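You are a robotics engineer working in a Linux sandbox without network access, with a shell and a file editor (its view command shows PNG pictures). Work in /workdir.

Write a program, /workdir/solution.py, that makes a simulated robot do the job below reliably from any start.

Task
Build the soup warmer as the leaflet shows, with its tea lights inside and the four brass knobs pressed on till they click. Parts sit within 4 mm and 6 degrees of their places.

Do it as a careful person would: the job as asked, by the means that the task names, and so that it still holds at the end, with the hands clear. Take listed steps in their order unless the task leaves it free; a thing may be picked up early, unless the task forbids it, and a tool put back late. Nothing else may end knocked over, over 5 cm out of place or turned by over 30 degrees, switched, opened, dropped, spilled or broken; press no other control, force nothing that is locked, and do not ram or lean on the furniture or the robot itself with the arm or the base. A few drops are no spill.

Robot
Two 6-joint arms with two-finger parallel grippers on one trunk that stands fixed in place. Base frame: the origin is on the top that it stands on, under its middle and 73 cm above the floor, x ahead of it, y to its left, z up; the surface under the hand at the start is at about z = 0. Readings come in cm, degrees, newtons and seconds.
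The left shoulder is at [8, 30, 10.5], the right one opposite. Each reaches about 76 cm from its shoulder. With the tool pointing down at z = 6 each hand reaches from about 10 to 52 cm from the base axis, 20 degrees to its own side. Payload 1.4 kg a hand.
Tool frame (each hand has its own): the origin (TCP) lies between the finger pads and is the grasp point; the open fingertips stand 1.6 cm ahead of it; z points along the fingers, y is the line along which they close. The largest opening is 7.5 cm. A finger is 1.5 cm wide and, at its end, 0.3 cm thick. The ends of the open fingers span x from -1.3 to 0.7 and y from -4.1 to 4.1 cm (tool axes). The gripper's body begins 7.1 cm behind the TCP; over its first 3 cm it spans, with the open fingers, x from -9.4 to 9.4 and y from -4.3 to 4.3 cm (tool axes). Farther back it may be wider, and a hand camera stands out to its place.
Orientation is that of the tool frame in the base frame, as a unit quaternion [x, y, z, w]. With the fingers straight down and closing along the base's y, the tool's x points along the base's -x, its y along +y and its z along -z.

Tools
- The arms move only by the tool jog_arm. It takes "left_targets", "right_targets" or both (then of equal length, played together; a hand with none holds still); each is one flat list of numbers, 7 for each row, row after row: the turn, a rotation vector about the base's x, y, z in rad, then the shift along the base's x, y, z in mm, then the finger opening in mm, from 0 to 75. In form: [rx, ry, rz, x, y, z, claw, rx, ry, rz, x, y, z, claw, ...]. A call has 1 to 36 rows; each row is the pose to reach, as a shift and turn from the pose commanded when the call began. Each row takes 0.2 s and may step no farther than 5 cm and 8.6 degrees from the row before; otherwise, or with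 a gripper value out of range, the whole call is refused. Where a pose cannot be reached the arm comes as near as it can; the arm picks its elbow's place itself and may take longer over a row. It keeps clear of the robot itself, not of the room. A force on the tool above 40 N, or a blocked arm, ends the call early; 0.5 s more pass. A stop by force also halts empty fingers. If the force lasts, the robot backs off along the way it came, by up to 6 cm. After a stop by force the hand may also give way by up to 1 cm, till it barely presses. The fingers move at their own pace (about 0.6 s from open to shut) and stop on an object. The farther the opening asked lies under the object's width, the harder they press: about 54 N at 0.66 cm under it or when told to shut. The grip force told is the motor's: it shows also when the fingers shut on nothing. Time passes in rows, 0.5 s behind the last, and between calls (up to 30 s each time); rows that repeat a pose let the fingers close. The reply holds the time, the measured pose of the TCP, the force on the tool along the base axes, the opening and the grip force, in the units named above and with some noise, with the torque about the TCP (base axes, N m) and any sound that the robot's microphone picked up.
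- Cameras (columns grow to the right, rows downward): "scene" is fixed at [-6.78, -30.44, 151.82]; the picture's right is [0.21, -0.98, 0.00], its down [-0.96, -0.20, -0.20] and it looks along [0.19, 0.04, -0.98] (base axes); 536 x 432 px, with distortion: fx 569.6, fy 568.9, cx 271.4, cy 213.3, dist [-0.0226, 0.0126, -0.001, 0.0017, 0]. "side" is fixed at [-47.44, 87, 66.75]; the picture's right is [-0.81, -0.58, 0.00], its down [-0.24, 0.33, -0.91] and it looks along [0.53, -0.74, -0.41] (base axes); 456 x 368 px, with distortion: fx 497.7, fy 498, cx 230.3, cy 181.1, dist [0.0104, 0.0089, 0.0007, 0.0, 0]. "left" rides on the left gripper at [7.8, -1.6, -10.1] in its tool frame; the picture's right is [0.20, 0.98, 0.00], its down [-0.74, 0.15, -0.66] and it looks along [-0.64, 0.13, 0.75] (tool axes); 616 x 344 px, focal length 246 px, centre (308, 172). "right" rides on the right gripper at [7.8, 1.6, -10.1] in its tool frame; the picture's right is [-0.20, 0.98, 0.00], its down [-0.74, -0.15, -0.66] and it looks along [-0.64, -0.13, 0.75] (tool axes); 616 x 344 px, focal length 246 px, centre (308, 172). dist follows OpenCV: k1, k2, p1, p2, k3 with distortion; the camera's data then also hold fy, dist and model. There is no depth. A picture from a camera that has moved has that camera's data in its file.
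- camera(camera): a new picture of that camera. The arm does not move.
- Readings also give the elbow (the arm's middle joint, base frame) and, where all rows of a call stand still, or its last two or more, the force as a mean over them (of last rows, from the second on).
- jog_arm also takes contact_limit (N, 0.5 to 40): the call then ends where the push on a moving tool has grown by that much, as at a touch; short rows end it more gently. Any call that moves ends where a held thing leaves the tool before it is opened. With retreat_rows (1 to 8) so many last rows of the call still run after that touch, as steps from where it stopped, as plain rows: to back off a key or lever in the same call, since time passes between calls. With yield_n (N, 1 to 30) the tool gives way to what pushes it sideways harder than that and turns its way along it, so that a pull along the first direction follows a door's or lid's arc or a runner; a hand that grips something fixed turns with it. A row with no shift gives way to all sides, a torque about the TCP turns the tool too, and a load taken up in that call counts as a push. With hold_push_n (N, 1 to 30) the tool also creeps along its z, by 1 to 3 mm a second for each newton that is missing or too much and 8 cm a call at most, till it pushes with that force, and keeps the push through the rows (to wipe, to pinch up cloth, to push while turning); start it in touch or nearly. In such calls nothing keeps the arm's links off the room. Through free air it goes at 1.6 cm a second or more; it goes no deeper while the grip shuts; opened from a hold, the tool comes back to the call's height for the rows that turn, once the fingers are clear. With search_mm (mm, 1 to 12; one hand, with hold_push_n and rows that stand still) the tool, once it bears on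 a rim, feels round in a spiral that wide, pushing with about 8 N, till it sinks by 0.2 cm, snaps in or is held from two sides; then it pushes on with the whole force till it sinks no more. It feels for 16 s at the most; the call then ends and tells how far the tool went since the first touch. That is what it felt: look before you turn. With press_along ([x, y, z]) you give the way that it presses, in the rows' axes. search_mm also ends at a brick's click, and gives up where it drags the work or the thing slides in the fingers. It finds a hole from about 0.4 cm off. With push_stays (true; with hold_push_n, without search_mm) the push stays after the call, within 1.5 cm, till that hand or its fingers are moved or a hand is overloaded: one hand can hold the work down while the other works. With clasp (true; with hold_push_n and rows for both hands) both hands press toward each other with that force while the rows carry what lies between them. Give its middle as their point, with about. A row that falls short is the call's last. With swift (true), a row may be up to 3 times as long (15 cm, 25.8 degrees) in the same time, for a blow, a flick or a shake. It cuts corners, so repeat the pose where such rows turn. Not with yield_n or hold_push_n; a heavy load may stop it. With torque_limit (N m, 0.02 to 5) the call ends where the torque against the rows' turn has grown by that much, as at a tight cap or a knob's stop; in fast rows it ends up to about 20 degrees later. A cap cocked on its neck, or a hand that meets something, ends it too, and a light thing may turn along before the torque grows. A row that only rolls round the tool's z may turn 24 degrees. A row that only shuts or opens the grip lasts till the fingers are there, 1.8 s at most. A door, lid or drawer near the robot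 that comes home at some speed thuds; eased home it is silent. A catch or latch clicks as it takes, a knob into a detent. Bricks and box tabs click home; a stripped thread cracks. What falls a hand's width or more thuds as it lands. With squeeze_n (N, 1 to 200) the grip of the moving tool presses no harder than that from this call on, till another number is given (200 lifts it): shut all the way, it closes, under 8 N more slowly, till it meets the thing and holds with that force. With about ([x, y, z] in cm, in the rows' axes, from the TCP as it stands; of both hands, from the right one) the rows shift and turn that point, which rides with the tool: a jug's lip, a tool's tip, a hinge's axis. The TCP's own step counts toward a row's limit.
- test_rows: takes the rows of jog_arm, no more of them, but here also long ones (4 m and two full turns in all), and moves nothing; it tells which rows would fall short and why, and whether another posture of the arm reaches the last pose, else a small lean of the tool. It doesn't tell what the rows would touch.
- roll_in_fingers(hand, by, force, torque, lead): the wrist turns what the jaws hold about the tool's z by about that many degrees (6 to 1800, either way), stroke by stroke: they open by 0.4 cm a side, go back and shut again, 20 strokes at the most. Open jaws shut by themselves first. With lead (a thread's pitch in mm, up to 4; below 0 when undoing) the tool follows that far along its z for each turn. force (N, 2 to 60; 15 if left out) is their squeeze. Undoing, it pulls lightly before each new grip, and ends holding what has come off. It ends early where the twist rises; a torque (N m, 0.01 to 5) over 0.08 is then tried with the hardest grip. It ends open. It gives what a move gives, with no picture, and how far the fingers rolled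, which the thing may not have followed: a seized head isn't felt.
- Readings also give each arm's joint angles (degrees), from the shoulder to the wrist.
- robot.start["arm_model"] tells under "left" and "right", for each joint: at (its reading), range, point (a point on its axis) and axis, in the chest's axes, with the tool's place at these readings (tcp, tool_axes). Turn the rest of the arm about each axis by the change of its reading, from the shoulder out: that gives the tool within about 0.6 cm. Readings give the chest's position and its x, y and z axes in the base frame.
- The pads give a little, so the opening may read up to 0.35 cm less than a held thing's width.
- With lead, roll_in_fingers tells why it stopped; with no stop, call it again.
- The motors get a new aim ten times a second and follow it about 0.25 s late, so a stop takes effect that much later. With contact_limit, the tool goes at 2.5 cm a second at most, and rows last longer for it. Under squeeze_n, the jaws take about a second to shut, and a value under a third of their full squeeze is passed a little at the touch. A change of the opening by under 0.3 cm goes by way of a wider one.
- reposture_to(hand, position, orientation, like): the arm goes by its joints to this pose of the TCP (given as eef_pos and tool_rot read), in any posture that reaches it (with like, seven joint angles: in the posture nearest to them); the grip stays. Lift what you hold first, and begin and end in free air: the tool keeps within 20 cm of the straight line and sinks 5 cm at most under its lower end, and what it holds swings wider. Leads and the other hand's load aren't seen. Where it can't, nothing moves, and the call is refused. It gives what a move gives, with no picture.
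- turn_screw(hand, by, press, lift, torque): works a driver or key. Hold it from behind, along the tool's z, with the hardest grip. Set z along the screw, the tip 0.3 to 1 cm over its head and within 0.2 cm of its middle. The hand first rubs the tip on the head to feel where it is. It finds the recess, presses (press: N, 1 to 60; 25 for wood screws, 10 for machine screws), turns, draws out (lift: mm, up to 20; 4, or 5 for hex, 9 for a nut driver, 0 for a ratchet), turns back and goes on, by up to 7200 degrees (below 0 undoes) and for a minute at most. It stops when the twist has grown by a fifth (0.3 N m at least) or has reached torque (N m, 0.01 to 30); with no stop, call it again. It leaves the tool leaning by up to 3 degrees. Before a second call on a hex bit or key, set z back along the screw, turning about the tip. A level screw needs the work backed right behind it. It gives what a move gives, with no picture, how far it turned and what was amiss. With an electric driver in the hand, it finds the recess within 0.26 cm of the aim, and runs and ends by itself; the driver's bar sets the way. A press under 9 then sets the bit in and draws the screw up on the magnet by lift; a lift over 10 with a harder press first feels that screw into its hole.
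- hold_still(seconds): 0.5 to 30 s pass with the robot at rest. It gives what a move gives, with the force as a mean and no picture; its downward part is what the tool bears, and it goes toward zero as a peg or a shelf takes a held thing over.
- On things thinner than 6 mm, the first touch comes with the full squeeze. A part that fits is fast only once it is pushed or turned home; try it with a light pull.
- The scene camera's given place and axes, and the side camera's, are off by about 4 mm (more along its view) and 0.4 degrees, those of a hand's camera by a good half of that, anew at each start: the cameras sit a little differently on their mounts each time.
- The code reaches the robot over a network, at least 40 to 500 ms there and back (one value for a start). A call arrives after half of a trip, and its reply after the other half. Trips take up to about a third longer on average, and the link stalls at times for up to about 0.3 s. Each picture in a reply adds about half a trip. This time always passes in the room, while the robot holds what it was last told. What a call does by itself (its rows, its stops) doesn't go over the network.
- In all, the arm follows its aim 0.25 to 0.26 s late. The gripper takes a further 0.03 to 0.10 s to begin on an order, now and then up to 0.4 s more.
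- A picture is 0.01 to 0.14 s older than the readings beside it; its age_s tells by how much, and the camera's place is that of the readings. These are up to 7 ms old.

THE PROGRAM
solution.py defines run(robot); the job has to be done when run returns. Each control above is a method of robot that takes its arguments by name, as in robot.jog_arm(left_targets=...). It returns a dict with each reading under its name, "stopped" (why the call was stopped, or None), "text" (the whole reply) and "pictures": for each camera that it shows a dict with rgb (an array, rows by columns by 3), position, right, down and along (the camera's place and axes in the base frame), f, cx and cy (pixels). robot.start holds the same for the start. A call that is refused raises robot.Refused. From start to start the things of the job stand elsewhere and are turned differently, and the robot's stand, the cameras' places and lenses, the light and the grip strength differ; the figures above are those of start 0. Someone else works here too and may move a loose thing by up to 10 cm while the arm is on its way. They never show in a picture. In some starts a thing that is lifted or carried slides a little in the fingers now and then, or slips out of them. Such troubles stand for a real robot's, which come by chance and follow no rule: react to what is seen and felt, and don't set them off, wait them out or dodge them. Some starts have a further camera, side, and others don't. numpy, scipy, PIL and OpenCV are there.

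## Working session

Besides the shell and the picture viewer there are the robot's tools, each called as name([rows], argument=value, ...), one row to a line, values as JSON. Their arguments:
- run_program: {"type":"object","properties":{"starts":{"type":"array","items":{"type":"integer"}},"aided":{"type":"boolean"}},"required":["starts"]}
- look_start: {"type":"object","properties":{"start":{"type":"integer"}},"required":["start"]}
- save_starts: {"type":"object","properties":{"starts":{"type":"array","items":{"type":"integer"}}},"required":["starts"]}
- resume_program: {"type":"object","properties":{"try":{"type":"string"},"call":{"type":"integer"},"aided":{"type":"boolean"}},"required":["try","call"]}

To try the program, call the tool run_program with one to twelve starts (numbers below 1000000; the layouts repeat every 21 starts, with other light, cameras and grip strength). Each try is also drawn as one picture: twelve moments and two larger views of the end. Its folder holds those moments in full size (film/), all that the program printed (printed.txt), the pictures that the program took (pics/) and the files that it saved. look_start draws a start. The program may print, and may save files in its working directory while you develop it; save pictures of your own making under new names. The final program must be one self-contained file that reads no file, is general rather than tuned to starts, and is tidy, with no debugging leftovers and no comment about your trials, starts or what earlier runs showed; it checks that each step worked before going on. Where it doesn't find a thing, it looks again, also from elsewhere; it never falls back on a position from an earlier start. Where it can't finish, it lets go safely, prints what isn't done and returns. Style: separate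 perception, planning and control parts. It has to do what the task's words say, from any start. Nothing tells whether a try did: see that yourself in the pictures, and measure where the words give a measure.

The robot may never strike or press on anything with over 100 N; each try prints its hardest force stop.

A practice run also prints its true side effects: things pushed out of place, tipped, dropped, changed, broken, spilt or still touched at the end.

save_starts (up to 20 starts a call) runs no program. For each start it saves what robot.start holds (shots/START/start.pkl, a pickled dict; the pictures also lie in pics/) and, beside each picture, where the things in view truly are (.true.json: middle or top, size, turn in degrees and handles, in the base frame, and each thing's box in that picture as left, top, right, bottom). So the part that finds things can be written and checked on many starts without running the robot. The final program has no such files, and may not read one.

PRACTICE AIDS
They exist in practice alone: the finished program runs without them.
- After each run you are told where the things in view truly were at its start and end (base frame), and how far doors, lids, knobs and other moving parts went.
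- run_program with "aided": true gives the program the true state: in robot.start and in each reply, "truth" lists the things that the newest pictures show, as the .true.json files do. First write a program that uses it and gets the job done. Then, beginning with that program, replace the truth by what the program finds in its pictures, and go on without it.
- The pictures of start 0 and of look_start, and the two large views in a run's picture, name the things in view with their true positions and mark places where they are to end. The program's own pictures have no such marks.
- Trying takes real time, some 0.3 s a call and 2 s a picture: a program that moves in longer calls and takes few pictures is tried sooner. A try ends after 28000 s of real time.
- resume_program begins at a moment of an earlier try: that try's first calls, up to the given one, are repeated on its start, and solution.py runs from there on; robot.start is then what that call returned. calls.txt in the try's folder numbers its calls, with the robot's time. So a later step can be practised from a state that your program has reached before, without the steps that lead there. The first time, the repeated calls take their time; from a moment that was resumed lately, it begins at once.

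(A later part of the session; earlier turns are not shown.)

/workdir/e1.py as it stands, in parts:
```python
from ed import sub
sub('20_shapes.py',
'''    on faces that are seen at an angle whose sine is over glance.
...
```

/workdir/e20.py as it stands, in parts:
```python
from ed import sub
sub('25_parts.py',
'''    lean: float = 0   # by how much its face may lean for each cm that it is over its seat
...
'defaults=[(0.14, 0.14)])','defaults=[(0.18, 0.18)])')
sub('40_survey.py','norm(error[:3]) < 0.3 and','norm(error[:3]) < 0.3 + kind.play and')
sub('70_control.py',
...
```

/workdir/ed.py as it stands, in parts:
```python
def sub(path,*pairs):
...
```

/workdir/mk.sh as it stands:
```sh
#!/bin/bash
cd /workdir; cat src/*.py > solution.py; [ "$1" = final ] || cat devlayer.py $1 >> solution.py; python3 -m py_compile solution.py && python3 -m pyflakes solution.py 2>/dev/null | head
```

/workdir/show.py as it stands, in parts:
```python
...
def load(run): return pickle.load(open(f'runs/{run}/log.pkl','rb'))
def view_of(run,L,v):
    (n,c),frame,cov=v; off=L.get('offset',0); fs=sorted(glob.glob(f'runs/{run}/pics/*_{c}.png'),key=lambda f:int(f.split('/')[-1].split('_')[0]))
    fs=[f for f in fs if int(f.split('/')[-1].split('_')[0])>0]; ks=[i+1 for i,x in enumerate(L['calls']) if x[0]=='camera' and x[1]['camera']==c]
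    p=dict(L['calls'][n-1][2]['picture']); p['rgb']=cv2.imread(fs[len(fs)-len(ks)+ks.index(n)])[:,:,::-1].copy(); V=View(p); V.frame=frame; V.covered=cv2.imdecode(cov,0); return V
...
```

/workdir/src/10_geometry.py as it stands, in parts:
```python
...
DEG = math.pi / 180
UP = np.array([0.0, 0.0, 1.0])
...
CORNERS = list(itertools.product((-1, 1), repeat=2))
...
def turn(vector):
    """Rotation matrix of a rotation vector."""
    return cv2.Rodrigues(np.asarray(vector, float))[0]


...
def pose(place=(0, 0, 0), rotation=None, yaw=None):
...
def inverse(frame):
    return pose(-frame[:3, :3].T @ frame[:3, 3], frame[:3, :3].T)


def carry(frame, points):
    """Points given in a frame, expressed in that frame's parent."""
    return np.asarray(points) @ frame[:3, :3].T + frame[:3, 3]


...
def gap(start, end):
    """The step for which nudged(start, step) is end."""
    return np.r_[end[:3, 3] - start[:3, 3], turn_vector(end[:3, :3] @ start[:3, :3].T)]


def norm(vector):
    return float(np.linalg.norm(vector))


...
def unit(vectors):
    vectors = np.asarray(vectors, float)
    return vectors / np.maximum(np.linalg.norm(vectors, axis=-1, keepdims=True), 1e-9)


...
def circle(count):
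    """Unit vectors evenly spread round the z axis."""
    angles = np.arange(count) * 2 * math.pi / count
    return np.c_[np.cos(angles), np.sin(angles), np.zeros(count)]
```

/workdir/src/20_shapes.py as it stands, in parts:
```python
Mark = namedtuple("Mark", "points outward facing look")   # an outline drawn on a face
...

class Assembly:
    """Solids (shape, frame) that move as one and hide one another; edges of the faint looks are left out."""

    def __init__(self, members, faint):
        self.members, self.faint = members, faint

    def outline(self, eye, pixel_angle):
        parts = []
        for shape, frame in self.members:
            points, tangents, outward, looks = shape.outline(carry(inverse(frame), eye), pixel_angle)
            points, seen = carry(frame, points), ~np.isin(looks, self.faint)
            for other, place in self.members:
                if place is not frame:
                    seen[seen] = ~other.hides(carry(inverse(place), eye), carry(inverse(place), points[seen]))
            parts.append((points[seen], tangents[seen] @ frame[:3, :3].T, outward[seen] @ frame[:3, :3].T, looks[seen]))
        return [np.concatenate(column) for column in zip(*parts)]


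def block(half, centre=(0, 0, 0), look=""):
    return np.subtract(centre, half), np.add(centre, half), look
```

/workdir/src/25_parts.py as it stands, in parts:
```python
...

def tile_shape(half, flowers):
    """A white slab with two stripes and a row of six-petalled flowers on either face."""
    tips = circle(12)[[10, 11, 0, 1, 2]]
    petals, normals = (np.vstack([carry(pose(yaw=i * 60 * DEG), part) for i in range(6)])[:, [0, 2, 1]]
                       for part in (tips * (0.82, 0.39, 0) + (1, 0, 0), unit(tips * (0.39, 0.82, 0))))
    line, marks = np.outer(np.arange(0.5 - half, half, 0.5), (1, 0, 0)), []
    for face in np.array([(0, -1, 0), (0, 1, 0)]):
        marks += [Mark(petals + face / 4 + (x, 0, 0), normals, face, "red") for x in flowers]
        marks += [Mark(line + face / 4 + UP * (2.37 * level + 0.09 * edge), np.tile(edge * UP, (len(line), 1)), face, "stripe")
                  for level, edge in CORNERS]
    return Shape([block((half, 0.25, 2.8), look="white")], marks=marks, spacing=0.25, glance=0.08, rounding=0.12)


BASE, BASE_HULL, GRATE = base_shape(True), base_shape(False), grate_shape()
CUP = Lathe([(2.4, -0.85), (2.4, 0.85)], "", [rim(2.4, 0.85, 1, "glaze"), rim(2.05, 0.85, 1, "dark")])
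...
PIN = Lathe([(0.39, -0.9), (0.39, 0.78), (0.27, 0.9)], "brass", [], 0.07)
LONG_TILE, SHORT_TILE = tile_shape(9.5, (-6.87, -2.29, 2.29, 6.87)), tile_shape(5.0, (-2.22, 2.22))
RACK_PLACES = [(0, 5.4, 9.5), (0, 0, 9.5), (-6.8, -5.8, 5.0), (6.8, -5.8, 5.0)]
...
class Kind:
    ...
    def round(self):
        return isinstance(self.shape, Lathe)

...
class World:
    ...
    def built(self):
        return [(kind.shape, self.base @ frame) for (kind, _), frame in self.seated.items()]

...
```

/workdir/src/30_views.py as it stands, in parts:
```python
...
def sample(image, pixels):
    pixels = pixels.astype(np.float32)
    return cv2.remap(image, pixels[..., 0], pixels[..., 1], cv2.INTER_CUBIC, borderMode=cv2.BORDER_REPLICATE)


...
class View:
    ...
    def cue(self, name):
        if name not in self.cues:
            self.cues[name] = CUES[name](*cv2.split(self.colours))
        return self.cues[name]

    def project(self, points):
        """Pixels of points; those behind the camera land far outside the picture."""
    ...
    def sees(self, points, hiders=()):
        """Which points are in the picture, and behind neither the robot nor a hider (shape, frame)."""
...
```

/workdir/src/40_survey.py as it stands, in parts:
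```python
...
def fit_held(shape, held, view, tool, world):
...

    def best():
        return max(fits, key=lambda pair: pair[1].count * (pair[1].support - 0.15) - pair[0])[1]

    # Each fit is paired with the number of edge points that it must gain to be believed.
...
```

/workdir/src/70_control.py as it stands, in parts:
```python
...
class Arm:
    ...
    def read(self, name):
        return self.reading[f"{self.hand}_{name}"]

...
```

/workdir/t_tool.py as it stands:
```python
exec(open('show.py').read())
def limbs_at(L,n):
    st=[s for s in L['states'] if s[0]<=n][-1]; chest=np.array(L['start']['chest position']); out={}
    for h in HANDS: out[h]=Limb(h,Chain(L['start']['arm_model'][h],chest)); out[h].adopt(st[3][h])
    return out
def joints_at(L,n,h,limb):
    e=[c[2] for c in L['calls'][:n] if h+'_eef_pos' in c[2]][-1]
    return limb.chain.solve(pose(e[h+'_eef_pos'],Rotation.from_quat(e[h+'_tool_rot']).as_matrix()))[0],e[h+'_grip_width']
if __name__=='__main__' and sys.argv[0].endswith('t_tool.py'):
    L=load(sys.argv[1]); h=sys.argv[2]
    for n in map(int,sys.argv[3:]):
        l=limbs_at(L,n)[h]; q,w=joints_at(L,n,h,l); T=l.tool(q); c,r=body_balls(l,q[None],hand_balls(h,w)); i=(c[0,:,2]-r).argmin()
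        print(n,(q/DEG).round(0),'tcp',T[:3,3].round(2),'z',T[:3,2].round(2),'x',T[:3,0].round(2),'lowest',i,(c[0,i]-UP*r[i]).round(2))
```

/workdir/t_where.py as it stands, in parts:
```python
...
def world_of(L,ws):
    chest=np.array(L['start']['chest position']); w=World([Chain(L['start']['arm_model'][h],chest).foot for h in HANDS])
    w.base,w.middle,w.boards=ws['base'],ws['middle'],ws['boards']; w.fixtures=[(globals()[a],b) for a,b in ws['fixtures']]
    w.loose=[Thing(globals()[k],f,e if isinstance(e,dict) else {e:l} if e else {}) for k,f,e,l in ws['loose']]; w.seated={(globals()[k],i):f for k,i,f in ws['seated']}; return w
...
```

View /workdir/v/a.png

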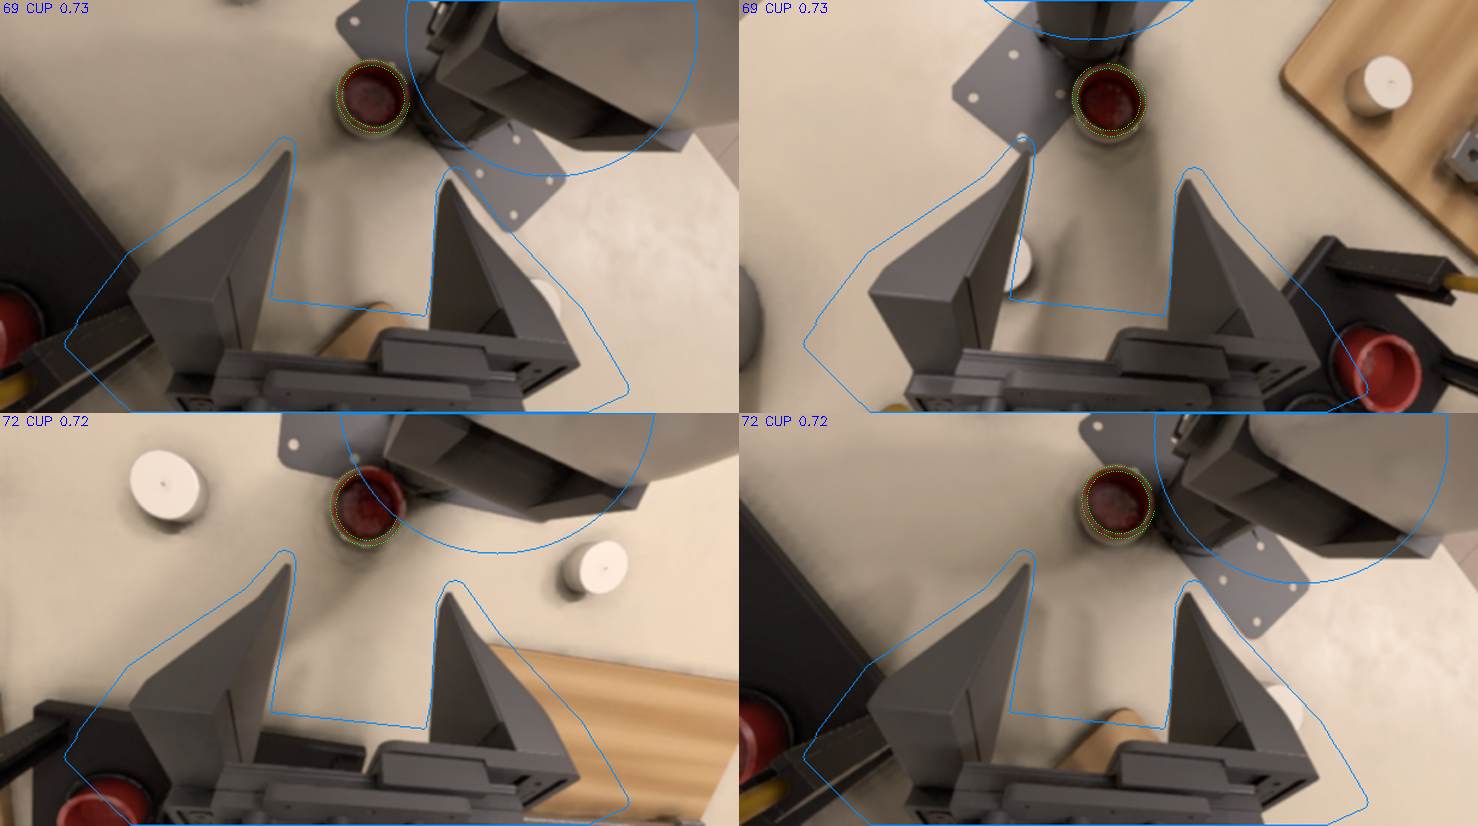

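```bash
cd /workdir; OMP_NUM_THREADS=1 timeout 100 python3 show.py 028_start61 490 494 495 530 r=110 s=2.2 c=4 2>&1 | tail -3
```

```text
(no output)
```

View /workdir/v/a.png

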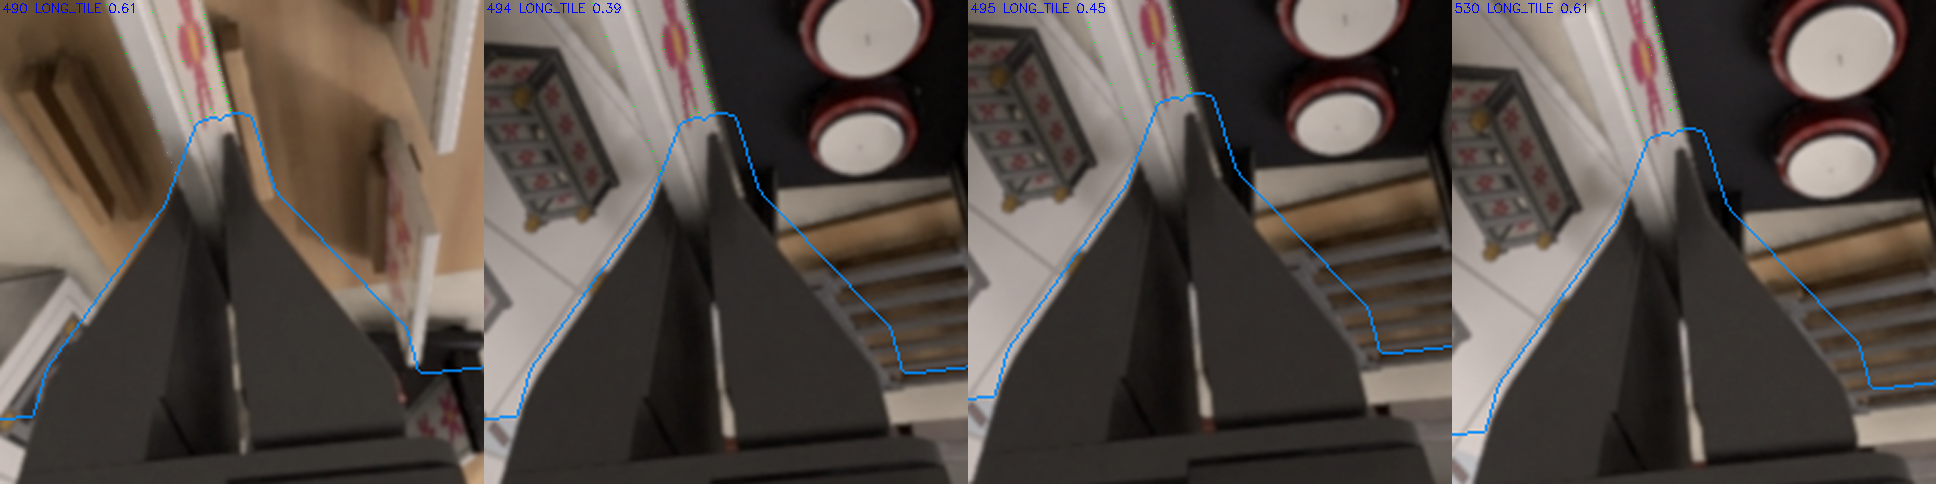

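```bash
cd /workdir; cat t_where.py | head -30; cat > t_z1.py <<'E'
exec(open('t_where.py').read().split("if sys.argv[0].endswith('t_where")[0])
FL={'LONG_TILE':(9.5,(-6.87,-2.29,2.29,6.87)),'SHORT_TILE':(5.0,(-2.22,2.22))}
def templ(half,fl):
    g=np.mgrid[-half+.3:half-.3:0.15,0:1,-2.1:2.11:0.15].reshape(3,-1).T
    ink=np.zeros(len(g),bool)
    for x in fl:
        for i in range(6):
            p=carry(pose(yaw=i*60*DEG),(g-(x,0,0))[:,[0,2,1]])
            ink|=(((p[:,:2]-(1,0))/(.82,.39))**2).sum(1)<1
    return g,ink
T={k:templ(*v) for k,v in FL.items()}
def corr(name,frame,view):
    g,ink=T[name]; side=np.sign(carry(inverse(frame),view.eye)[1])
    P=carry(frame,g+(0,side*.25,0)); s=view.sees(P)
    if s.sum()<50: return 0,0
    v=sample(view.cue('red'),view.project(P[s])[None])[0]
    return np.corrcoef(v,ink[s])[0,1],s.mean()
if __name__=='__main__':
  for run in sorted(r[5:] for p in sys.argv[1:] for r in glob.glob(f'runs/{p}*')):
    L=load(run); F=L['fits']; allc=[]
    for i,f in enumerate(F):
        if f['shape'] in FL and f['spread'] is not None and tuple(f['spread'])==(0.12,0.05,0.12,0.6,1.5,0.6):
            G=[g for g in F[i:i+24] if g['n']==f['n'] and g['shape']==f['shape']]
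            G=G[:24] if len(G)>=24 else G[:4]
            v=view_of(run,L,f['views'][0]); pen=[0,5,12,12]+[20]*20
            m=[g['F'][2]*(g['F'][1]-.15)-p for g,p in zip(G,pen)]; c=[corr(f['shape'],g['F'][0],v)[0] for g in G]
            a,b=np.argmax(m),np.argmax(c); allc.append(c[a])
            def d(k): x=gap(pose(),inverse(f['guess'])@G[k]['F'][0]); return f"[{k} m{m[k]:.0f} c{c[k]:.2f} {x[0]*10:.0f},{x[2]*10:.0f},{x[4]/DEG:.0f}]"
            if norm(gap(f['guess'],G[a]['F'][0])[:3])>.35 or c[b]-c[a]>.08: print(run[2:],f['n'],i,f['shape'][0],d(0),'took',d(a),'corr',d(b))
    print(run,np.percentile(allc,[0,10,50]).round(2))
E
OMP_NUM_THREADS=1 timeout 500 python3 -u t_z1.py 028 2>&1 | cut -c1-150 | head -90
```

```text
exec(open('t_tool.py').read())
def world_of(L,ws):
    chest=np.array(L['start']['chest position']); w=World([Chain(L['start']['arm_model'][h],chest).foot for h in HANDS])
    w.base,w.middle,w.boards=ws['base'],ws['middle'],ws['boards']; w.fixtures=[(globals()[a],b) for a,b in ws['fixtures']]
    w.loose=[Thing(globals()[k],f,e if isinstance(e,dict) else {e:l} if e else {}) for k,f,e,l in ws['loose']]; w.seated={(globals()[k],i):f for k,i,f in ws['seated']}; return w
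if sys.argv[0].endswith('t_where.py'):
  run=sys.argv[1]; L=load(run); kind=globals()[sys.argv[2]]; p=np.array([float(sys.argv[3]),float(sys.argv[4]),1.5]); a,b=int(sys.argv[5]),int(sys.argv[6]); ims=[]
  near=np.linalg.norm((MAP-p)[...,:2],axis=-1)<1.5
  for n,pv,trust,ws,T in L['chart']:
    if not a<=n<=b: continue
    v=view_of(run,L,pv); u=v.project(p[None])[0]
    if not (0<u[0]<v.covered.shape[1] and 0<u[1]<v.covered.shape[0]): continue
    w=world_of(L,ws); c=Chart(w); c.add(v,1); s=c.blends[kind][near]; s=np.nanmax(s) if np.isfinite(s).any() else np.nan
    r=int(max(14,7*v.focal[0]/norm(v.eye-p))); ims.append(label(cv2.resize(draw(v,[],around(v,p,r),1,.8),(200,200),interpolation=cv2.INTER_CUBIC),f"{n} {pv[0][1]} {s:.2f} {norm((v.eye-p)[:2])/(v.eye-p)[2]:.1f}"))
  sheet(ims[:24],6)
028_start44 [-0.15  0.67  0.77]
028_start53 [0.49 0.71 0.79]
8_start54 367 260 L [0 m38 c0.75 -1,-2,3] took [1 m45 c0.77 -0,-6,5] corr [3 m37 c0.78 0,-7,6]
8_start54 385 292 L [0 m9 c-0.03 0,-0,-0] took [0 m9 c-0.03 0,-0,-0] corr [2 m-4 c0.09 2,4,-8]
8_start54 445 348 L [0 m6 c0.09 0,0,-0] took [0 m6 c0.09 0,0,-0] corr [3 m-6 c0.22 -2,-6,8]
8_start54 480 368 S [0 m42 c0.71 -1,-1,-1] took [1 m47 c0.78 0,-4,-3] corr [2 m40 c0.78 0,-4,-3]
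8_start54 564 459 S [0 m4 c-0.10 0,0,-0] took [0 m4 c-0.10 0,0,-0] corr [12 m-19 c-0.01 -1,-3,8]
028_start54 [-0.1   0.44  0.78]
8_start61 514 520 L [0 m31 c0.79 -0,-1,0] took [1 m33 c0.34 8,0,-1] corr [0 m31 c0.79 -0,-1,0]
8_start61 519 546 L [0 m34 c0.34 0,0,-0] took [0 m34 c0.34 0,0,-0] corr [7 m8 c0.42 -2,12,4]
8_start61 542 688 L [0 m34 c0.33 0,-0,0] took [0 m34 c0.33 0,-0,0] corr [6 m8 c0.43 -2,11,5]
8_start61 545 714 L [0 m36 c0.34 -0,-0,0] took [0 m36 c0.34 -0,-0,0] corr [18 m11 c0.48 -7,-20,16]
8_start61 550 740 L [0 m34 c0.34 0,0,-0] took [0 m34 c0.34 0,0,-0] corr [6 m5 c0.43 -3,11,4]
8_start61 552 766 L [0 m37 c0.34 0,-0,0] took [0 m37 c0.34 0,-0,0] corr [18 m12 c0.51 -7,-21,16]
8_start61 565 818 L [0 m38 c0.34 -0,-0,0] took [0 m38 c0.34 -0,-0,0] corr [18 m10 c0.46 -7,-22,17]
8_start61 569 844 L [0 m38 c0.35 0,0,-0] took [0 m38 c0.35 0,0,-0] corr [18 m6 c0.54 -6,-19,15]
8_start61 575 870 L [0 m36 c0.35 0,0,-0] took [0 m36 c0.35 0,0,-0] corr [18 m8 c0.47 -6,-22,18]
8_start61 579 896 L [0 m24 c0.34 0,0,-0] took [0 m24 c0.34 0,0,-0] corr [3 m10 c0.42 -1,6,4]
8_start61 582 922 L [0 m36 c0.34 -0,-0,0] took [0 m36 c0.34 -0,-0,0] corr [13 m11 c0.48 -7,-17,15]
8_start61 595 954 L [0 m34 c0.35 0,-0,0] took [0 m34 c0.35 0,-0,0] corr [7 m5 c0.43 -3,12,5]
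8_start61 600 980 L [0 m36 c0.35 -0,-0,0] took [0 m36 c0.35 -0,-0,0] corr [13 m12 c0.45 -7,-19,16]
8_start61 605 1006 L [0 m38 c0.35 0,-0,-0] took [0 m38 c0.35 0,-0,-0] corr [18 m8 c0.55 -6,-19,14]
8_start61 609 1032 L [0 m35 c0.35 0,-0,0] took [0 m35 c0.35 0,-0,0] corr [13 m13 c0.44 -6,-17,16]
8_start61 619 1110 L [0 m36 c0.35 0,-0,-0] took [0 m36 c0.35 0,-0,-0] corr [18 m12 c0.55 -7,-19,15]
8_start61 630 1136 L [0 m37 c0.35 0,-0,-0] took [0 m37 c0.35 0,-0,-0] corr [17 m14 c0.67 -6,-14,10]
8_start61 633 1162 L [0 m33 c0.34 0,-0,0] took [0 m33 c0.34 0,-0,0] corr [7 m5 c0.43 -3,11,4]
8_start61 655 1292 L [0 m38 c0.36 -0,-0,0] took [0 m38 c0.36 -0,-0,0] corr [7 m5 c0.45 -3,7,6]
8_start61 665 1324 L [0 m32 c0.36 0,0,-0] took [0 m32 c0.36 0,0,-0] corr [8 m5 c0.44 -2,7,6]
8_start61 674 1376 L [0 m37 c0.36 0,-0,0] took [0 m37 c0.36 0,-0,0] corr [13 m14 c0.49 -7,-19,16]
8_start61 678 1402 L [0 m37 c0.36 -0,-0,0] took [0 m37 c0.36 -0,-0,0] corr [13 m15 c0.47 -7,-19,16]
8_start61 712 1544 L [0 m39 c0.39 -0,-0,-0] took [0 m39 c0.39 -0,-0,-0] corr [3 m21 c0.52 -4,-10,8]
8_start61 894 1935 S [0 m14 c0.21 0,0,-0] took [0 m14 c0.21 0,0,-0] corr [9 m-14 c0.30 2,-8,-16]
028_start61 [0.21 0.34 0.37]
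8_start63 416 396 S [0 m33 c0.73 -1,-1,-1] took [1 m42 c0.84 1,-6,-3] corr [2 m36 c0.84 0,-6,-3]
028_start63 [0.55 0.77 0.83]
8_start64 338 206 L [0 m11 c-0.10 0,1,-1] took [2 m67 c0.73 -3,-16,-2] corr [2 m67 c0.73 -3,-16,-2]
8_start64 343 210 L [0 m67 c0.59 0,-1,0] took [1 m77 c0.69 2,-6,1] corr [1 m77 c0.69 2,-6,1]
8_start64 643 499 S [0 m-0 c-0.13 0,0,0] took [0 m-0 c-0.13 0,0,0] corr [23 m-20 c0.15 -3,-20,18]
028_start64 [-0.13  0.68  0.72]
8_start66 473 363 S [0 m7 c-0.21 0,-0,-0] took [0 m7 c-0.21 0,-0,-0] corr [2 m-6 c-0.06 2,-3,-8]
028_start66 [-0.21  0.45  0.82]
028_start68 [0.56 0.82 0.86]
028_start69 [0.55 0.78 0.85]
028_start71 [0.24 0.7  0.77]
028_start80 [0.32 0.75 0.8 ]
8_start81 386 321 L [0 m9 c-0.12 0,0,-0] took [0 m9 c-0.12 0,0,-0] corr [2 m-2 c0.01 1,5,-9]
8_start81 490 437 S [0 m2 c0.19 -0,-0,0] took [0 m2 c0.19 -0,-0,0] corr [3 m-12 c0.27 -1,-1,9]
028_start81 [-0.12  0.46  0.8 ]
```

```bash
cd /workdir; cp -r src old/src_028 2>/dev/null; python3 - <<'E'
from ed import sub
sub('20_shapes.py','''class Assembly:''','''class Tile(Shape):
    """A white slab with two stripes and a row of six-petalled red flowers on either face."""

    def __init__(self, half, flowers):
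        petal, tips = np.array([0.82, 0.39, 1]), circle(12)[[10, 11, 0, 1, 2]]
        turns = [pose(yaw=i * 60 * DEG) for i in range(6)]
        rims, normals = (np.vstack([carry(each, part) for each in turns])[:, [0, 2, 1]]
                         for part in (tips * petal + (1, 0, 0), unit(tips / petal)))
        line, marks = np.outer(np.arange(0.5 - half, half, 0.5), (1, 0, 0)), []
        for face in np.array([(0, -1, 0), (0, 1, 0)]):
            marks += [Mark(rims + face / 4 + (x, 0, 0), normals, face, "red") for x in flowers]
            marks += [Mark(line + face / 4 + UP * (2.37 * level + 0.09 * edge), 0 * line + edge * UP, face, "stripe")
                      for level, edge in CORNERS]
        super().__init__([block((half, 0.25, 2.8), look="white")], marks=marks, spacing=0.25, glance=0.08, rounding=0.12)
        self.face = np.mgrid[0.3 - half:half - 0.3:0.22, 0.25:1, -2.1:2.2:0.3].reshape(3, -1).T
        self.red = np.any([np.linalg.norm((carry(each, (self.face - (x, 0.25, 0))[:, [0, 2, 1]]) - (1, 0, 0)) / petal, axis=1) < 1
                           for x in flowers for each in turns], axis=0)

    def likeness(self, view, frames):
        """For each of some poses, the correlation between the flowers on the near face and the red in a view."""
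        face = self.face * (1, np.sign(carry(inverse(frames[0]), view.eye)[1]), 1)
        points = np.array([carry(frame, face) for frame in frames])
        seen = view.sees(points.reshape(-1, 3)).reshape(len(frames), -1)
        counts = seen.sum(1, keepdims=True)
        drawn, shown = (unit(seen * (red - (seen * red).sum(1, keepdims=True) / np.maximum(counts, 1)))
                        for red in (self.red, sample(view.cue("red"), view.project(points))))
        return (drawn * shown).sum(1) * (counts[:, 0] > 80)


class Assembly:''')
sub('25_parts.py',('def tile_shape(half, flowers):','BASE, BASE_HULL, GRATE ='),'','tile_shape(9.5, (-6.87, -2.29, 2.29, 6.87)), tile_shape(5.0,','Tile(9.5, (-6.87, -2.29, 2.29, 6.87)), Tile(5.0,')
E
sed -n 25,36p src/25_parts.py; cat ed.py; ./mk.sh
cat > t_z2.py <<'E'
exec(open('t_where.py').read().split("if sys.argv[0].endswith('t_where")[0])
for run in sorted(r[5:] for p in sys.argv[1:] for r in glob.glob(f'runs/{p}*')):
    L=load(run); F=L['fits']; allc=[]; last=-99
    for i,f in enumerate(F):
        if 'TILE' in f['shape'] and f['spread'] is not None and tuple(f['spread'])==(0.12,0.05,0.12,0.6,1.5,0.6):
            G=[g for g in F[i:i+24] if g['n']==f['n'] and g['shape']==f['shape']]
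            G=G[:24] if len(G)>=24 else G[:4]; S=globals()[f['shape']]
            v=view_of(run,L,f['views'][0]); pen=[0,5,12,12]+[20]*20
            m=[g['F'][2]*(g['F'][1]-.15)-p for g,p in zip(G,pen)]; c=S.likeness(v,[g['F'][0] for g in G])
            a=np.argmax(m); allc.append(c[a])
            if c[a]<.62 and f['n']>last+25:
                t0=time.time(); pinch=f['axes']; Q=list(itertools.product(np.arange(-1.2,1.3,.3),np.arange(-1,2.6,.35),range(-20,21,5)))
                Fr=[pinch@pose((x,0,z),turn([0,s*DEG,0]))@inverse(pinch)@f['guess'] for x,z,s in Q]
                cc=S.likeness(v,Fr); k=cc.argmax()
                if cc[k]>.5: last=f['n']; print(run[2:],f['n'],i,f['shape'][0],a,f"m{m[a]:.0f} c{c[a]:.2f} search {cc[k]:.2f}",np.round(Q[k],2),f"z{f['guess'][2,3]:.1f} {time.time()-t0:.2f}s")
    print(run,np.percentile(allc or [0],[0,10,50]).round(2))
E
OMP_NUM_THREADS=1 timeout 550 python3 -u t_z2.py 028 027 > o1.txt 2>&1 & OMP_NUM_THREADS=1 timeout 550 python3 -u t_z2.py 026 > o2.txt 2>&1; wait; cat o1.txt o2.txt | grep -v '^02' | cut -c1-100 | head -80
```

```text
BASE, BASE_HULL, GRATE = base_shape(True), base_shape(False), grate_shape()
CUP = Lathe([(2.4, -0.85), (2.4, 0.85)], "", [rim(2.4, 0.85, 1, "glaze"), rim(2.05, 0.85, 1, "dark")])
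LIGHT = Lathe([(1.9, -0.85), (1.9, 0.85)], "", [rim(1.855, 0.82, 1, "iron")])
KNOB = Lathe([(1.04, -0.82), (1.08, 0.33), (0.88, 0.82)], "brass",
             [rim(0.45, -0.82, -1, "dark"), rim(1.04, -0.82, -1, "any"), rim(0.88, 0.82, 1, "any")], 0.12)
PIN = Lathe([(0.39, -0.9), (0.39, 0.78), (0.27, 0.9)], "brass", [], 0.07)
LONG_TILE, SHORT_TILE = Tile(9.5, (-6.87, -2.29, 2.29, 6.87)), Tile(5.0, (-2.22, 2.22))
RACK_PLACES = [(0, 5.4, 9.5), (0, 0, 9.5), (-6.8, -5.8, 5.0), (6.8, -5.8, 5.0)]
RACK = Shape([block((half, 0.25, 2.8), (x, y, 0), "white") for x, y, half in RACK_PLACES], spacing=0.6)
CLIPS = Shape([block((3.5, 0.9, 0.8), (x, y, -2.0)) for x, y, _ in RACK_PLACES], spacing=9)
def sub(path,*pairs):
    p='/workdir/src/'+path if not path.endswith('layer.py') and '/' not in path else path; s=open(p).read()
    for a,b in zip(pairs[::2],pairs[1::2]):
        if isinstance(a,tuple):
            i=s.index(a[0]); j=s.index(a[1],i) if a[1] else len(s); s=s[:i]+b+s[j:]
        else:
            assert s.count(a)==1,(s.count(a),a); s=s.replace(a,b)
    open(p,'w').write(s)
7_start44 358 198 L 0 m19 c0.61 search 0.66 [-0.3   0.75 20.  ] z4.8 0.55s
7_start44 388 217 L 1 m27 c-0.13 search 0.80 [0.   0.05 0.  ] z13.0 0.38s
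7_start44 453 314 L 0 m17 c0.61 search 0.67 [-0.6   0.75 20.  ] z4.7 0.39s
7_start44 508 377 S 0 m14 c0.55 search 0.72 [-0.6  0.4 20. ] z4.6 0.20s
7_start46 473 301 S 0 m17 c0.56 search 0.65 [ -0.3  -1.  -20. ] z4.7 0.21s
7_start46 530 355 S 0 m13 c0.41 search 0.61 [ -0.9   -0.65 -20.  ] z4.8 0.23s
7_start49 563 358 S 0 m24 c0.62 search 0.69 [-0.6  0.4 20. ] z4.7 0.23s
7_start51 480 296 S 0 m7 c0.53 search 0.70 [-0.6  0.4 20. ] z4.5 0.20s
7_start53 485 313 S 0 m13 c0.57 search 0.70 [-0.9 -1.  -5. ] z4.5 0.28s
7_start53 537 375 S 0 m2 c0.28 search 0.55 [-0.9  0.4 20. ] z4.7 0.24s
7_start55 518 370 S 0 m19 c0.58 search 0.70 [-0.6  0.4 20. ] z4.6 0.25s
7_start55 573 424 S 0 m8 c0.32 search 0.60 [-0.9  0.4 20. ] z4.7 0.21s
7_start56 305 180 L 0 m21 c0.50 search 0.65 [-0.6  0.4 20. ] z4.7 0.48s
7_start56 396 279 S 0 m12 c0.31 search 0.60 [-0.9  0.4 20. ] z4.9 0.22s
7_start57 472 323 L 0 m8 c0.16 search 0.66 [-1.2  0.4 20. ] z4.6 0.50s
7_start58 317 193 L 0 m21 c0.29 search 0.61 [-1.2   0.05 20.  ] z4.7 0.41s
7_start58 480 384 S 0 m23 c0.57 search 0.69 [-0.6  0.4 20. ] z4.7 0.23s
8_start44 463 558 S 0 m14 c0.50 search 0.71 [-0.6  0.4 20. ] z4.7 0.16s
8_start53 502 464 S 0 m13 c0.50 search 0.69 [-1.2 -1.  -5. ] z4.6 0.20s
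8_start53 547 517 S 0 m9 c0.48 search 0.69 [-0.6   0.05 20.  ] z4.8 0.19s
8_start54 508 404 S 0 m11 c0.37 search 0.68 [-0.9  0.4 20. ] z4.9 0.21s
8_start61 514 520 L 1 m33 c0.38 search 0.82 [ 0.  -0.3  0. ] z12.7 0.38s
8_start61 542 688 L 0 m34 c0.37 search 0.82 [ 0.9 -0.3  0. ] z13.5 0.35s
8_start61 569 844 L 0 m38 c0.38 search 0.82 [ 0.9 -0.3  0. ] z11.4 0.38s
8_start61 595 954 L 0 m34 c0.39 search 0.81 [ 0.9 -0.3  0. ] z13.4 0.38s
8_start61 630 1136 L 0 m37 c0.40 search 0.81 [ 0.9 -0.3  0. ] z12.2 0.38s
8_start61 661 1318 L 0 m39 c0.39 search 0.81 [ 0.9 -0.3  0. ] z10.4 0.38s
8_start61 690 1434 L 0 m38 c0.41 search 0.81 [ 0.6 -0.3  0. ] z11.1 0.39s
8_start61 798 1825 L 0 m17 c0.23 search 0.57 [-1.2   0.05 20.  ] z4.6 0.37s
8_start61 844 1881 S 0 m22 c0.60 search 0.71 [-0.6  0.4 20. ] z4.8 0.21s
8_start61 889 1923 S 0 m34 c0.56 search 0.67 [-0.3 -0.3 -5. ] z9.3 0.21s
8_start63 499 486 S 0 m19 c0.51 search 0.68 [-0.6  0.4 20. ] z4.7 0.21s
8_start64 444 323 L 0 m60 c0.54 search 0.56 [-0.3   0.05  0.  ] z4.7 0.48s
8_start64 577 441 S 0 m10 c0.43 search 0.69 [-0.9  0.4 20. ] z4.8 0.21s
8_start64 641 493 S 0 m39 c0.54 search 0.65 [-0.3   0.05  0.  ] z8.6 0.20s
8_start66 311 205 L 0 m14 c0.44 search 0.66 [-1.2  0.4 15. ] z4.7 0.44s
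8_start66 414 307 S 0 m4 c0.24 search 0.58 [-1.2  -0.65  5.  ] z4.7 0.19s
8_start68 466 380 S 0 m18 c0.55 search 0.70 [-0.6  0.4 20. ] z4.7 0.20s
8_start69 433 338 S 0 m16 c0.50 search 0.69 [-0.6  0.4 20. ] z4.7 0.21s
8_start71 431 583 S 0 m9 c0.36 search 0.68 [-0.6   0.05 20.  ] z4.7 0.17s
8_start71 489 646 S 0 m7 c0.25 search 0.57 [-0.9 -0.3 15. ] z4.8 0.21s
8_start80 452 351 S 0 m24 c0.59 search 0.69 [-0.6  0.4 20. ] z4.7 0.27s
8_start80 511 405 S 0 m5 c0.33 search 0.63 [-0.9   0.05 20.  ] z4.7 0.21s
8_start81 340 272 L 0 m16 c0.44 search 0.68 [-0.9   0.75 20.  ] z4.7 0.48s
8_start81 438 380 S 0 m6 c0.20 search 0.58 [-1.2   0.05 15.  ] z4.7 0.21s
6_start21 473 290 S 0 m13 c0.56 search 0.69 [-1.2  -0.65  0.  ] z4.7 0.24s
6_start21 527 344 S 0 m16 c0.57 search 0.69 [-0.9 -1.  -5. ] z4.7 0.25s
6_start22 343 191 L 0 m16 c0.24 search 0.58 [-1.2   0.05 15.  ] z4.7 0.42s
6_start22 430 296 S 0 m7 c0.37 search 0.63 [-0.9   0.05 20.  ] z4.8 0.22s
6_start24 307 174 L 0 m13 c0.47 search 0.66 [-0.6  0.4 20. ] z4.7 0.33s
6_start26 498 321 S 1 m32 c0.24 search 0.79 [ 0.3   0.75 -5.  ] z13.4 0.22s
6_start26 525 383 S 0 m33 c0.27 search 0.80 [ 1.2 -0.3  0. ] z13.6 0.20s
6_start26 553 485 S 0 m35 c0.27 search 0.81 [ 1.2 -0.3  0. ] z12.9 0.20s
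6_start26 582 561 S 0 m36 c0.27 search 0.81 [ 1.2 -0.3  0. ] z12.3 0.21s
6_start26 609 623 S 0 m36 c0.27 search 0.80 [ 1.2 -0.3  0. ] z12.3 0.21s
6_start26 679 712 S 0 m19 c0.61 search 0.69 [-1.2 -1.  -5. ] z4.6 0.20s
6_start27 423 285 S 0 m16 c0.59 search 0.69 [-0.9 -1.  -5. ] z4.7 0.19s
6_start29 650 430 S 0 m11 c0.51 search 0.70 [-0.6   0.05 20.  ] z4.6 0.21s
6_start29 697 487 S 0 m7 c0.30 search 0.58 [-1.2 -1.   0. ] z4.7 0.24s
6_start31 347 196 L 0 m8 c0.03 search 0.54 [-1.2 -0.3 20. ] z4.7 0.38s
6_start31 576 374 S 0 m7 c0.22 search 0.57 [-0.9 -0.3 15. ] z4.7 0.20s
6_start35 455 258 L 0 m16 c0.38 search 0.66 [-0.9   0.05 15.  ] z4.7 0.42s
6_start35 588 413 S 0 m6 c0.24 search 0.61 [-0.9  0.4 20. ] z4.9 0.20s
6_start38 495 317 S 0 m14 c0.53 search 0.71 [-0.6  0.4 20. ] z4.7 0.22s
6_start39 317 167 L 0 m6 c0.02 search 0.58 [-1.2   0.05 20.  ] z4.8 0.44s
6_start39 382 246 L 0 m13 c0.36 search 0.66 [-1.2   0.05 10.  ] z4.7 0.32s
6_start40 454 326 S 0 m14 c0.52 search 0.70 [-0.6  0.4 20. ] z4.6 0.28s
6_start40 750 1555 S 0 m31 c0.52 search 0.51 [-0.3   0.05 -5.  ] z9.2 0.22s
```

```bash
cd /workdir; python3 - <<'E'
from ed import sub
sub('20_shapes.py',('    def likeness(self, view, frames):','class Assembly:'),'''    def likeness(self, view, frame, hiders):
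        """The correlation between the flowers on the near face and the red in a view."""
        points = carry(frame, self.face * (1, np.sign(carry(inverse(frame), view.eye)[1]), 1))
        seen = view.sees(points, hiders)
        if self.red[seen].sum() < 30:
            return 0
        drawn, shown = self.red[seen], sample(view.cue("red"), view.project(points[None, seen]))[0]
        return unit(drawn - drawn.mean()) @ unit(shown - shown.mean())


''')
sub('40_survey.py','''    def best():
        return max(fits, key=lambda pair: pair[1].count * (pair[1].support - 0.15) - pair[0])[1]
''','''    def merit(handicap, found):
        likeness = shape.likeness(view, found.frame, hiders + world.built()) if isinstance(shape, Tile) else 0
        return found.count * (found.support - 0.15) + 60 * max(likeness, 0.3) - handicap

    def best():
        return max(fits, key=lambda pair: merit(*pair))[1]
''')
E
./mk.sh
cat > t_z2.py <<'E'
exec(open('t_where.py').read().split("if sys.argv[0].endswith('t_where")[0])
for run in sorted(r[5:] for p in sys.argv[1:] for r in glob.glob(f'runs/{p}*')):
    L=load(run); F=L['fits']; allc=[]; last=-99
    for i,f in enumerate(F):
        if 'TILE' in f['shape'] and f['spread'] is not None and tuple(f['spread'])==(0.12,0.05,0.12,0.6,1.5,0.6):
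            G=[g for g in F[i:i+24] if g['n']==f['n'] and g['shape']==f['shape']]
            G=G[:24] if len(G)>=24 else G[:4]; S=globals()[f['shape']]
            w=world_of(L,[s for s in L['states'] if s[0]<=f['n']][-1][2]); w.base=f['hiders'][0][1]
            v=view_of(run,L,f['views'][0]); pen=[0,5,12,12]+[20]*20
            m=np.array([g['F'][2]*(g['F'][1]-.15)-p for g,p in zip(G,pen)]); c=np.array([S.likeness(v,g['F'][0],[(BASE,w.base)]+w.built()) for g in G])
            a=np.argmax(m); b=np.argmax(m+60*np.maximum(c,.3)); allc.append(c[b])
            def d(k): x=gap(pose(),inverse(f['guess'])@G[k]['F'][0]); return f"[{k} m{m[k]:.0f} c{c[k]:.2f} {x[0]*10:.0f},{x[2]*10:.0f},{x[4]/DEG:.0f}]"
            if a!=b and f['n']>last+40: last=f['n']; print(run[2:],f['n'],i,f['shape'][0],f"z{f['guess'][2,3]:.1f}",d(0),'took',d(a),'now',d(b))
    print(run,np.percentile(allc or [0],[0,10,50]).round(2))
E
OMP_NUM_THREADS=1 timeout 550 python3 -u t_z2.py 028 027 > o1.txt 2>&1 & OMP_NUM_THREADS=1 timeout 550 python3 -u t_z2.py 026 > o2.txt 2>&1; wait; cat o1.txt o2.txt | grep -v '^02' | cut -c1-130 | head -50; grep '^028' o1.txt | tr '\n' ' '
```

```text
7_start44 388 217 L z13.0 [0 m27 c0.78 0,0,-0] took [1 m27 c-0.13 13,-2,-8] now [0 m27 c0.78 0,0,-0]
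7_start46 423 239 L z8.4 [0 m36 c0.86 0,-0,-0] took [0 m36 c0.86 0,-0,-0] now [1 m35 c0.87 1,-2,0]
7_start61 382 327 L z8.4 [0 m33 c0.78 0,-0,0] took [0 m33 c0.78 0,-0,0] now [1 m33 c0.82 2,-2,0]
8_start54 561 453 S z8.5 [0 m36 c0.77 -0,0,0] took [0 m36 c0.77 -0,0,0] now [1 m34 c0.80 0,1,-1]
8_start61 514 520 L z12.7 [0 m31 c0.81 -0,-1,0] took [1 m33 c0.38 8,0,-1] now [0 m31 c0.81 -0,-1,0]
8_start64 384 257 L z9.6 [0 m81 c0.74 -1,0,2] took [1 m82 c0.73 -2,0,4] now [0 m81 c0.74 -1,0,2]
8_start64 613 459 S z7.9 [0 m46 c0.78 0,0,1] took [0 m46 c0.78 0,0,1] now [1 m46 c0.80 0,-0,2]
6_start26 498 321 S z13.4 [0 m26 c0.64 -1,-1,0] took [1 m32 c0.24 9,-6,-6] now [3 m27 c0.75 1,-10,-1]
028_start44 [0.   0.73 0.8 ] 028_start53 [0.71 0.76 0.82] 028_start54 [0.   0.74 0.78] 028_start61 [0.   0.39 0.42] 028_start63 [0.8  0.8  0.84] 028_start64 [0.   0.72 0.75] 028_start66 [0.   0.74 0.82] 028_start68 [0.8  0.85 0.87] 028_start69 [0.   0.84 0.86] 028_start71 [0.   0.71 0.78] 028_start80 [0.   0.75 0.81] 028_start81 [0.   0.74 0.81] 
```

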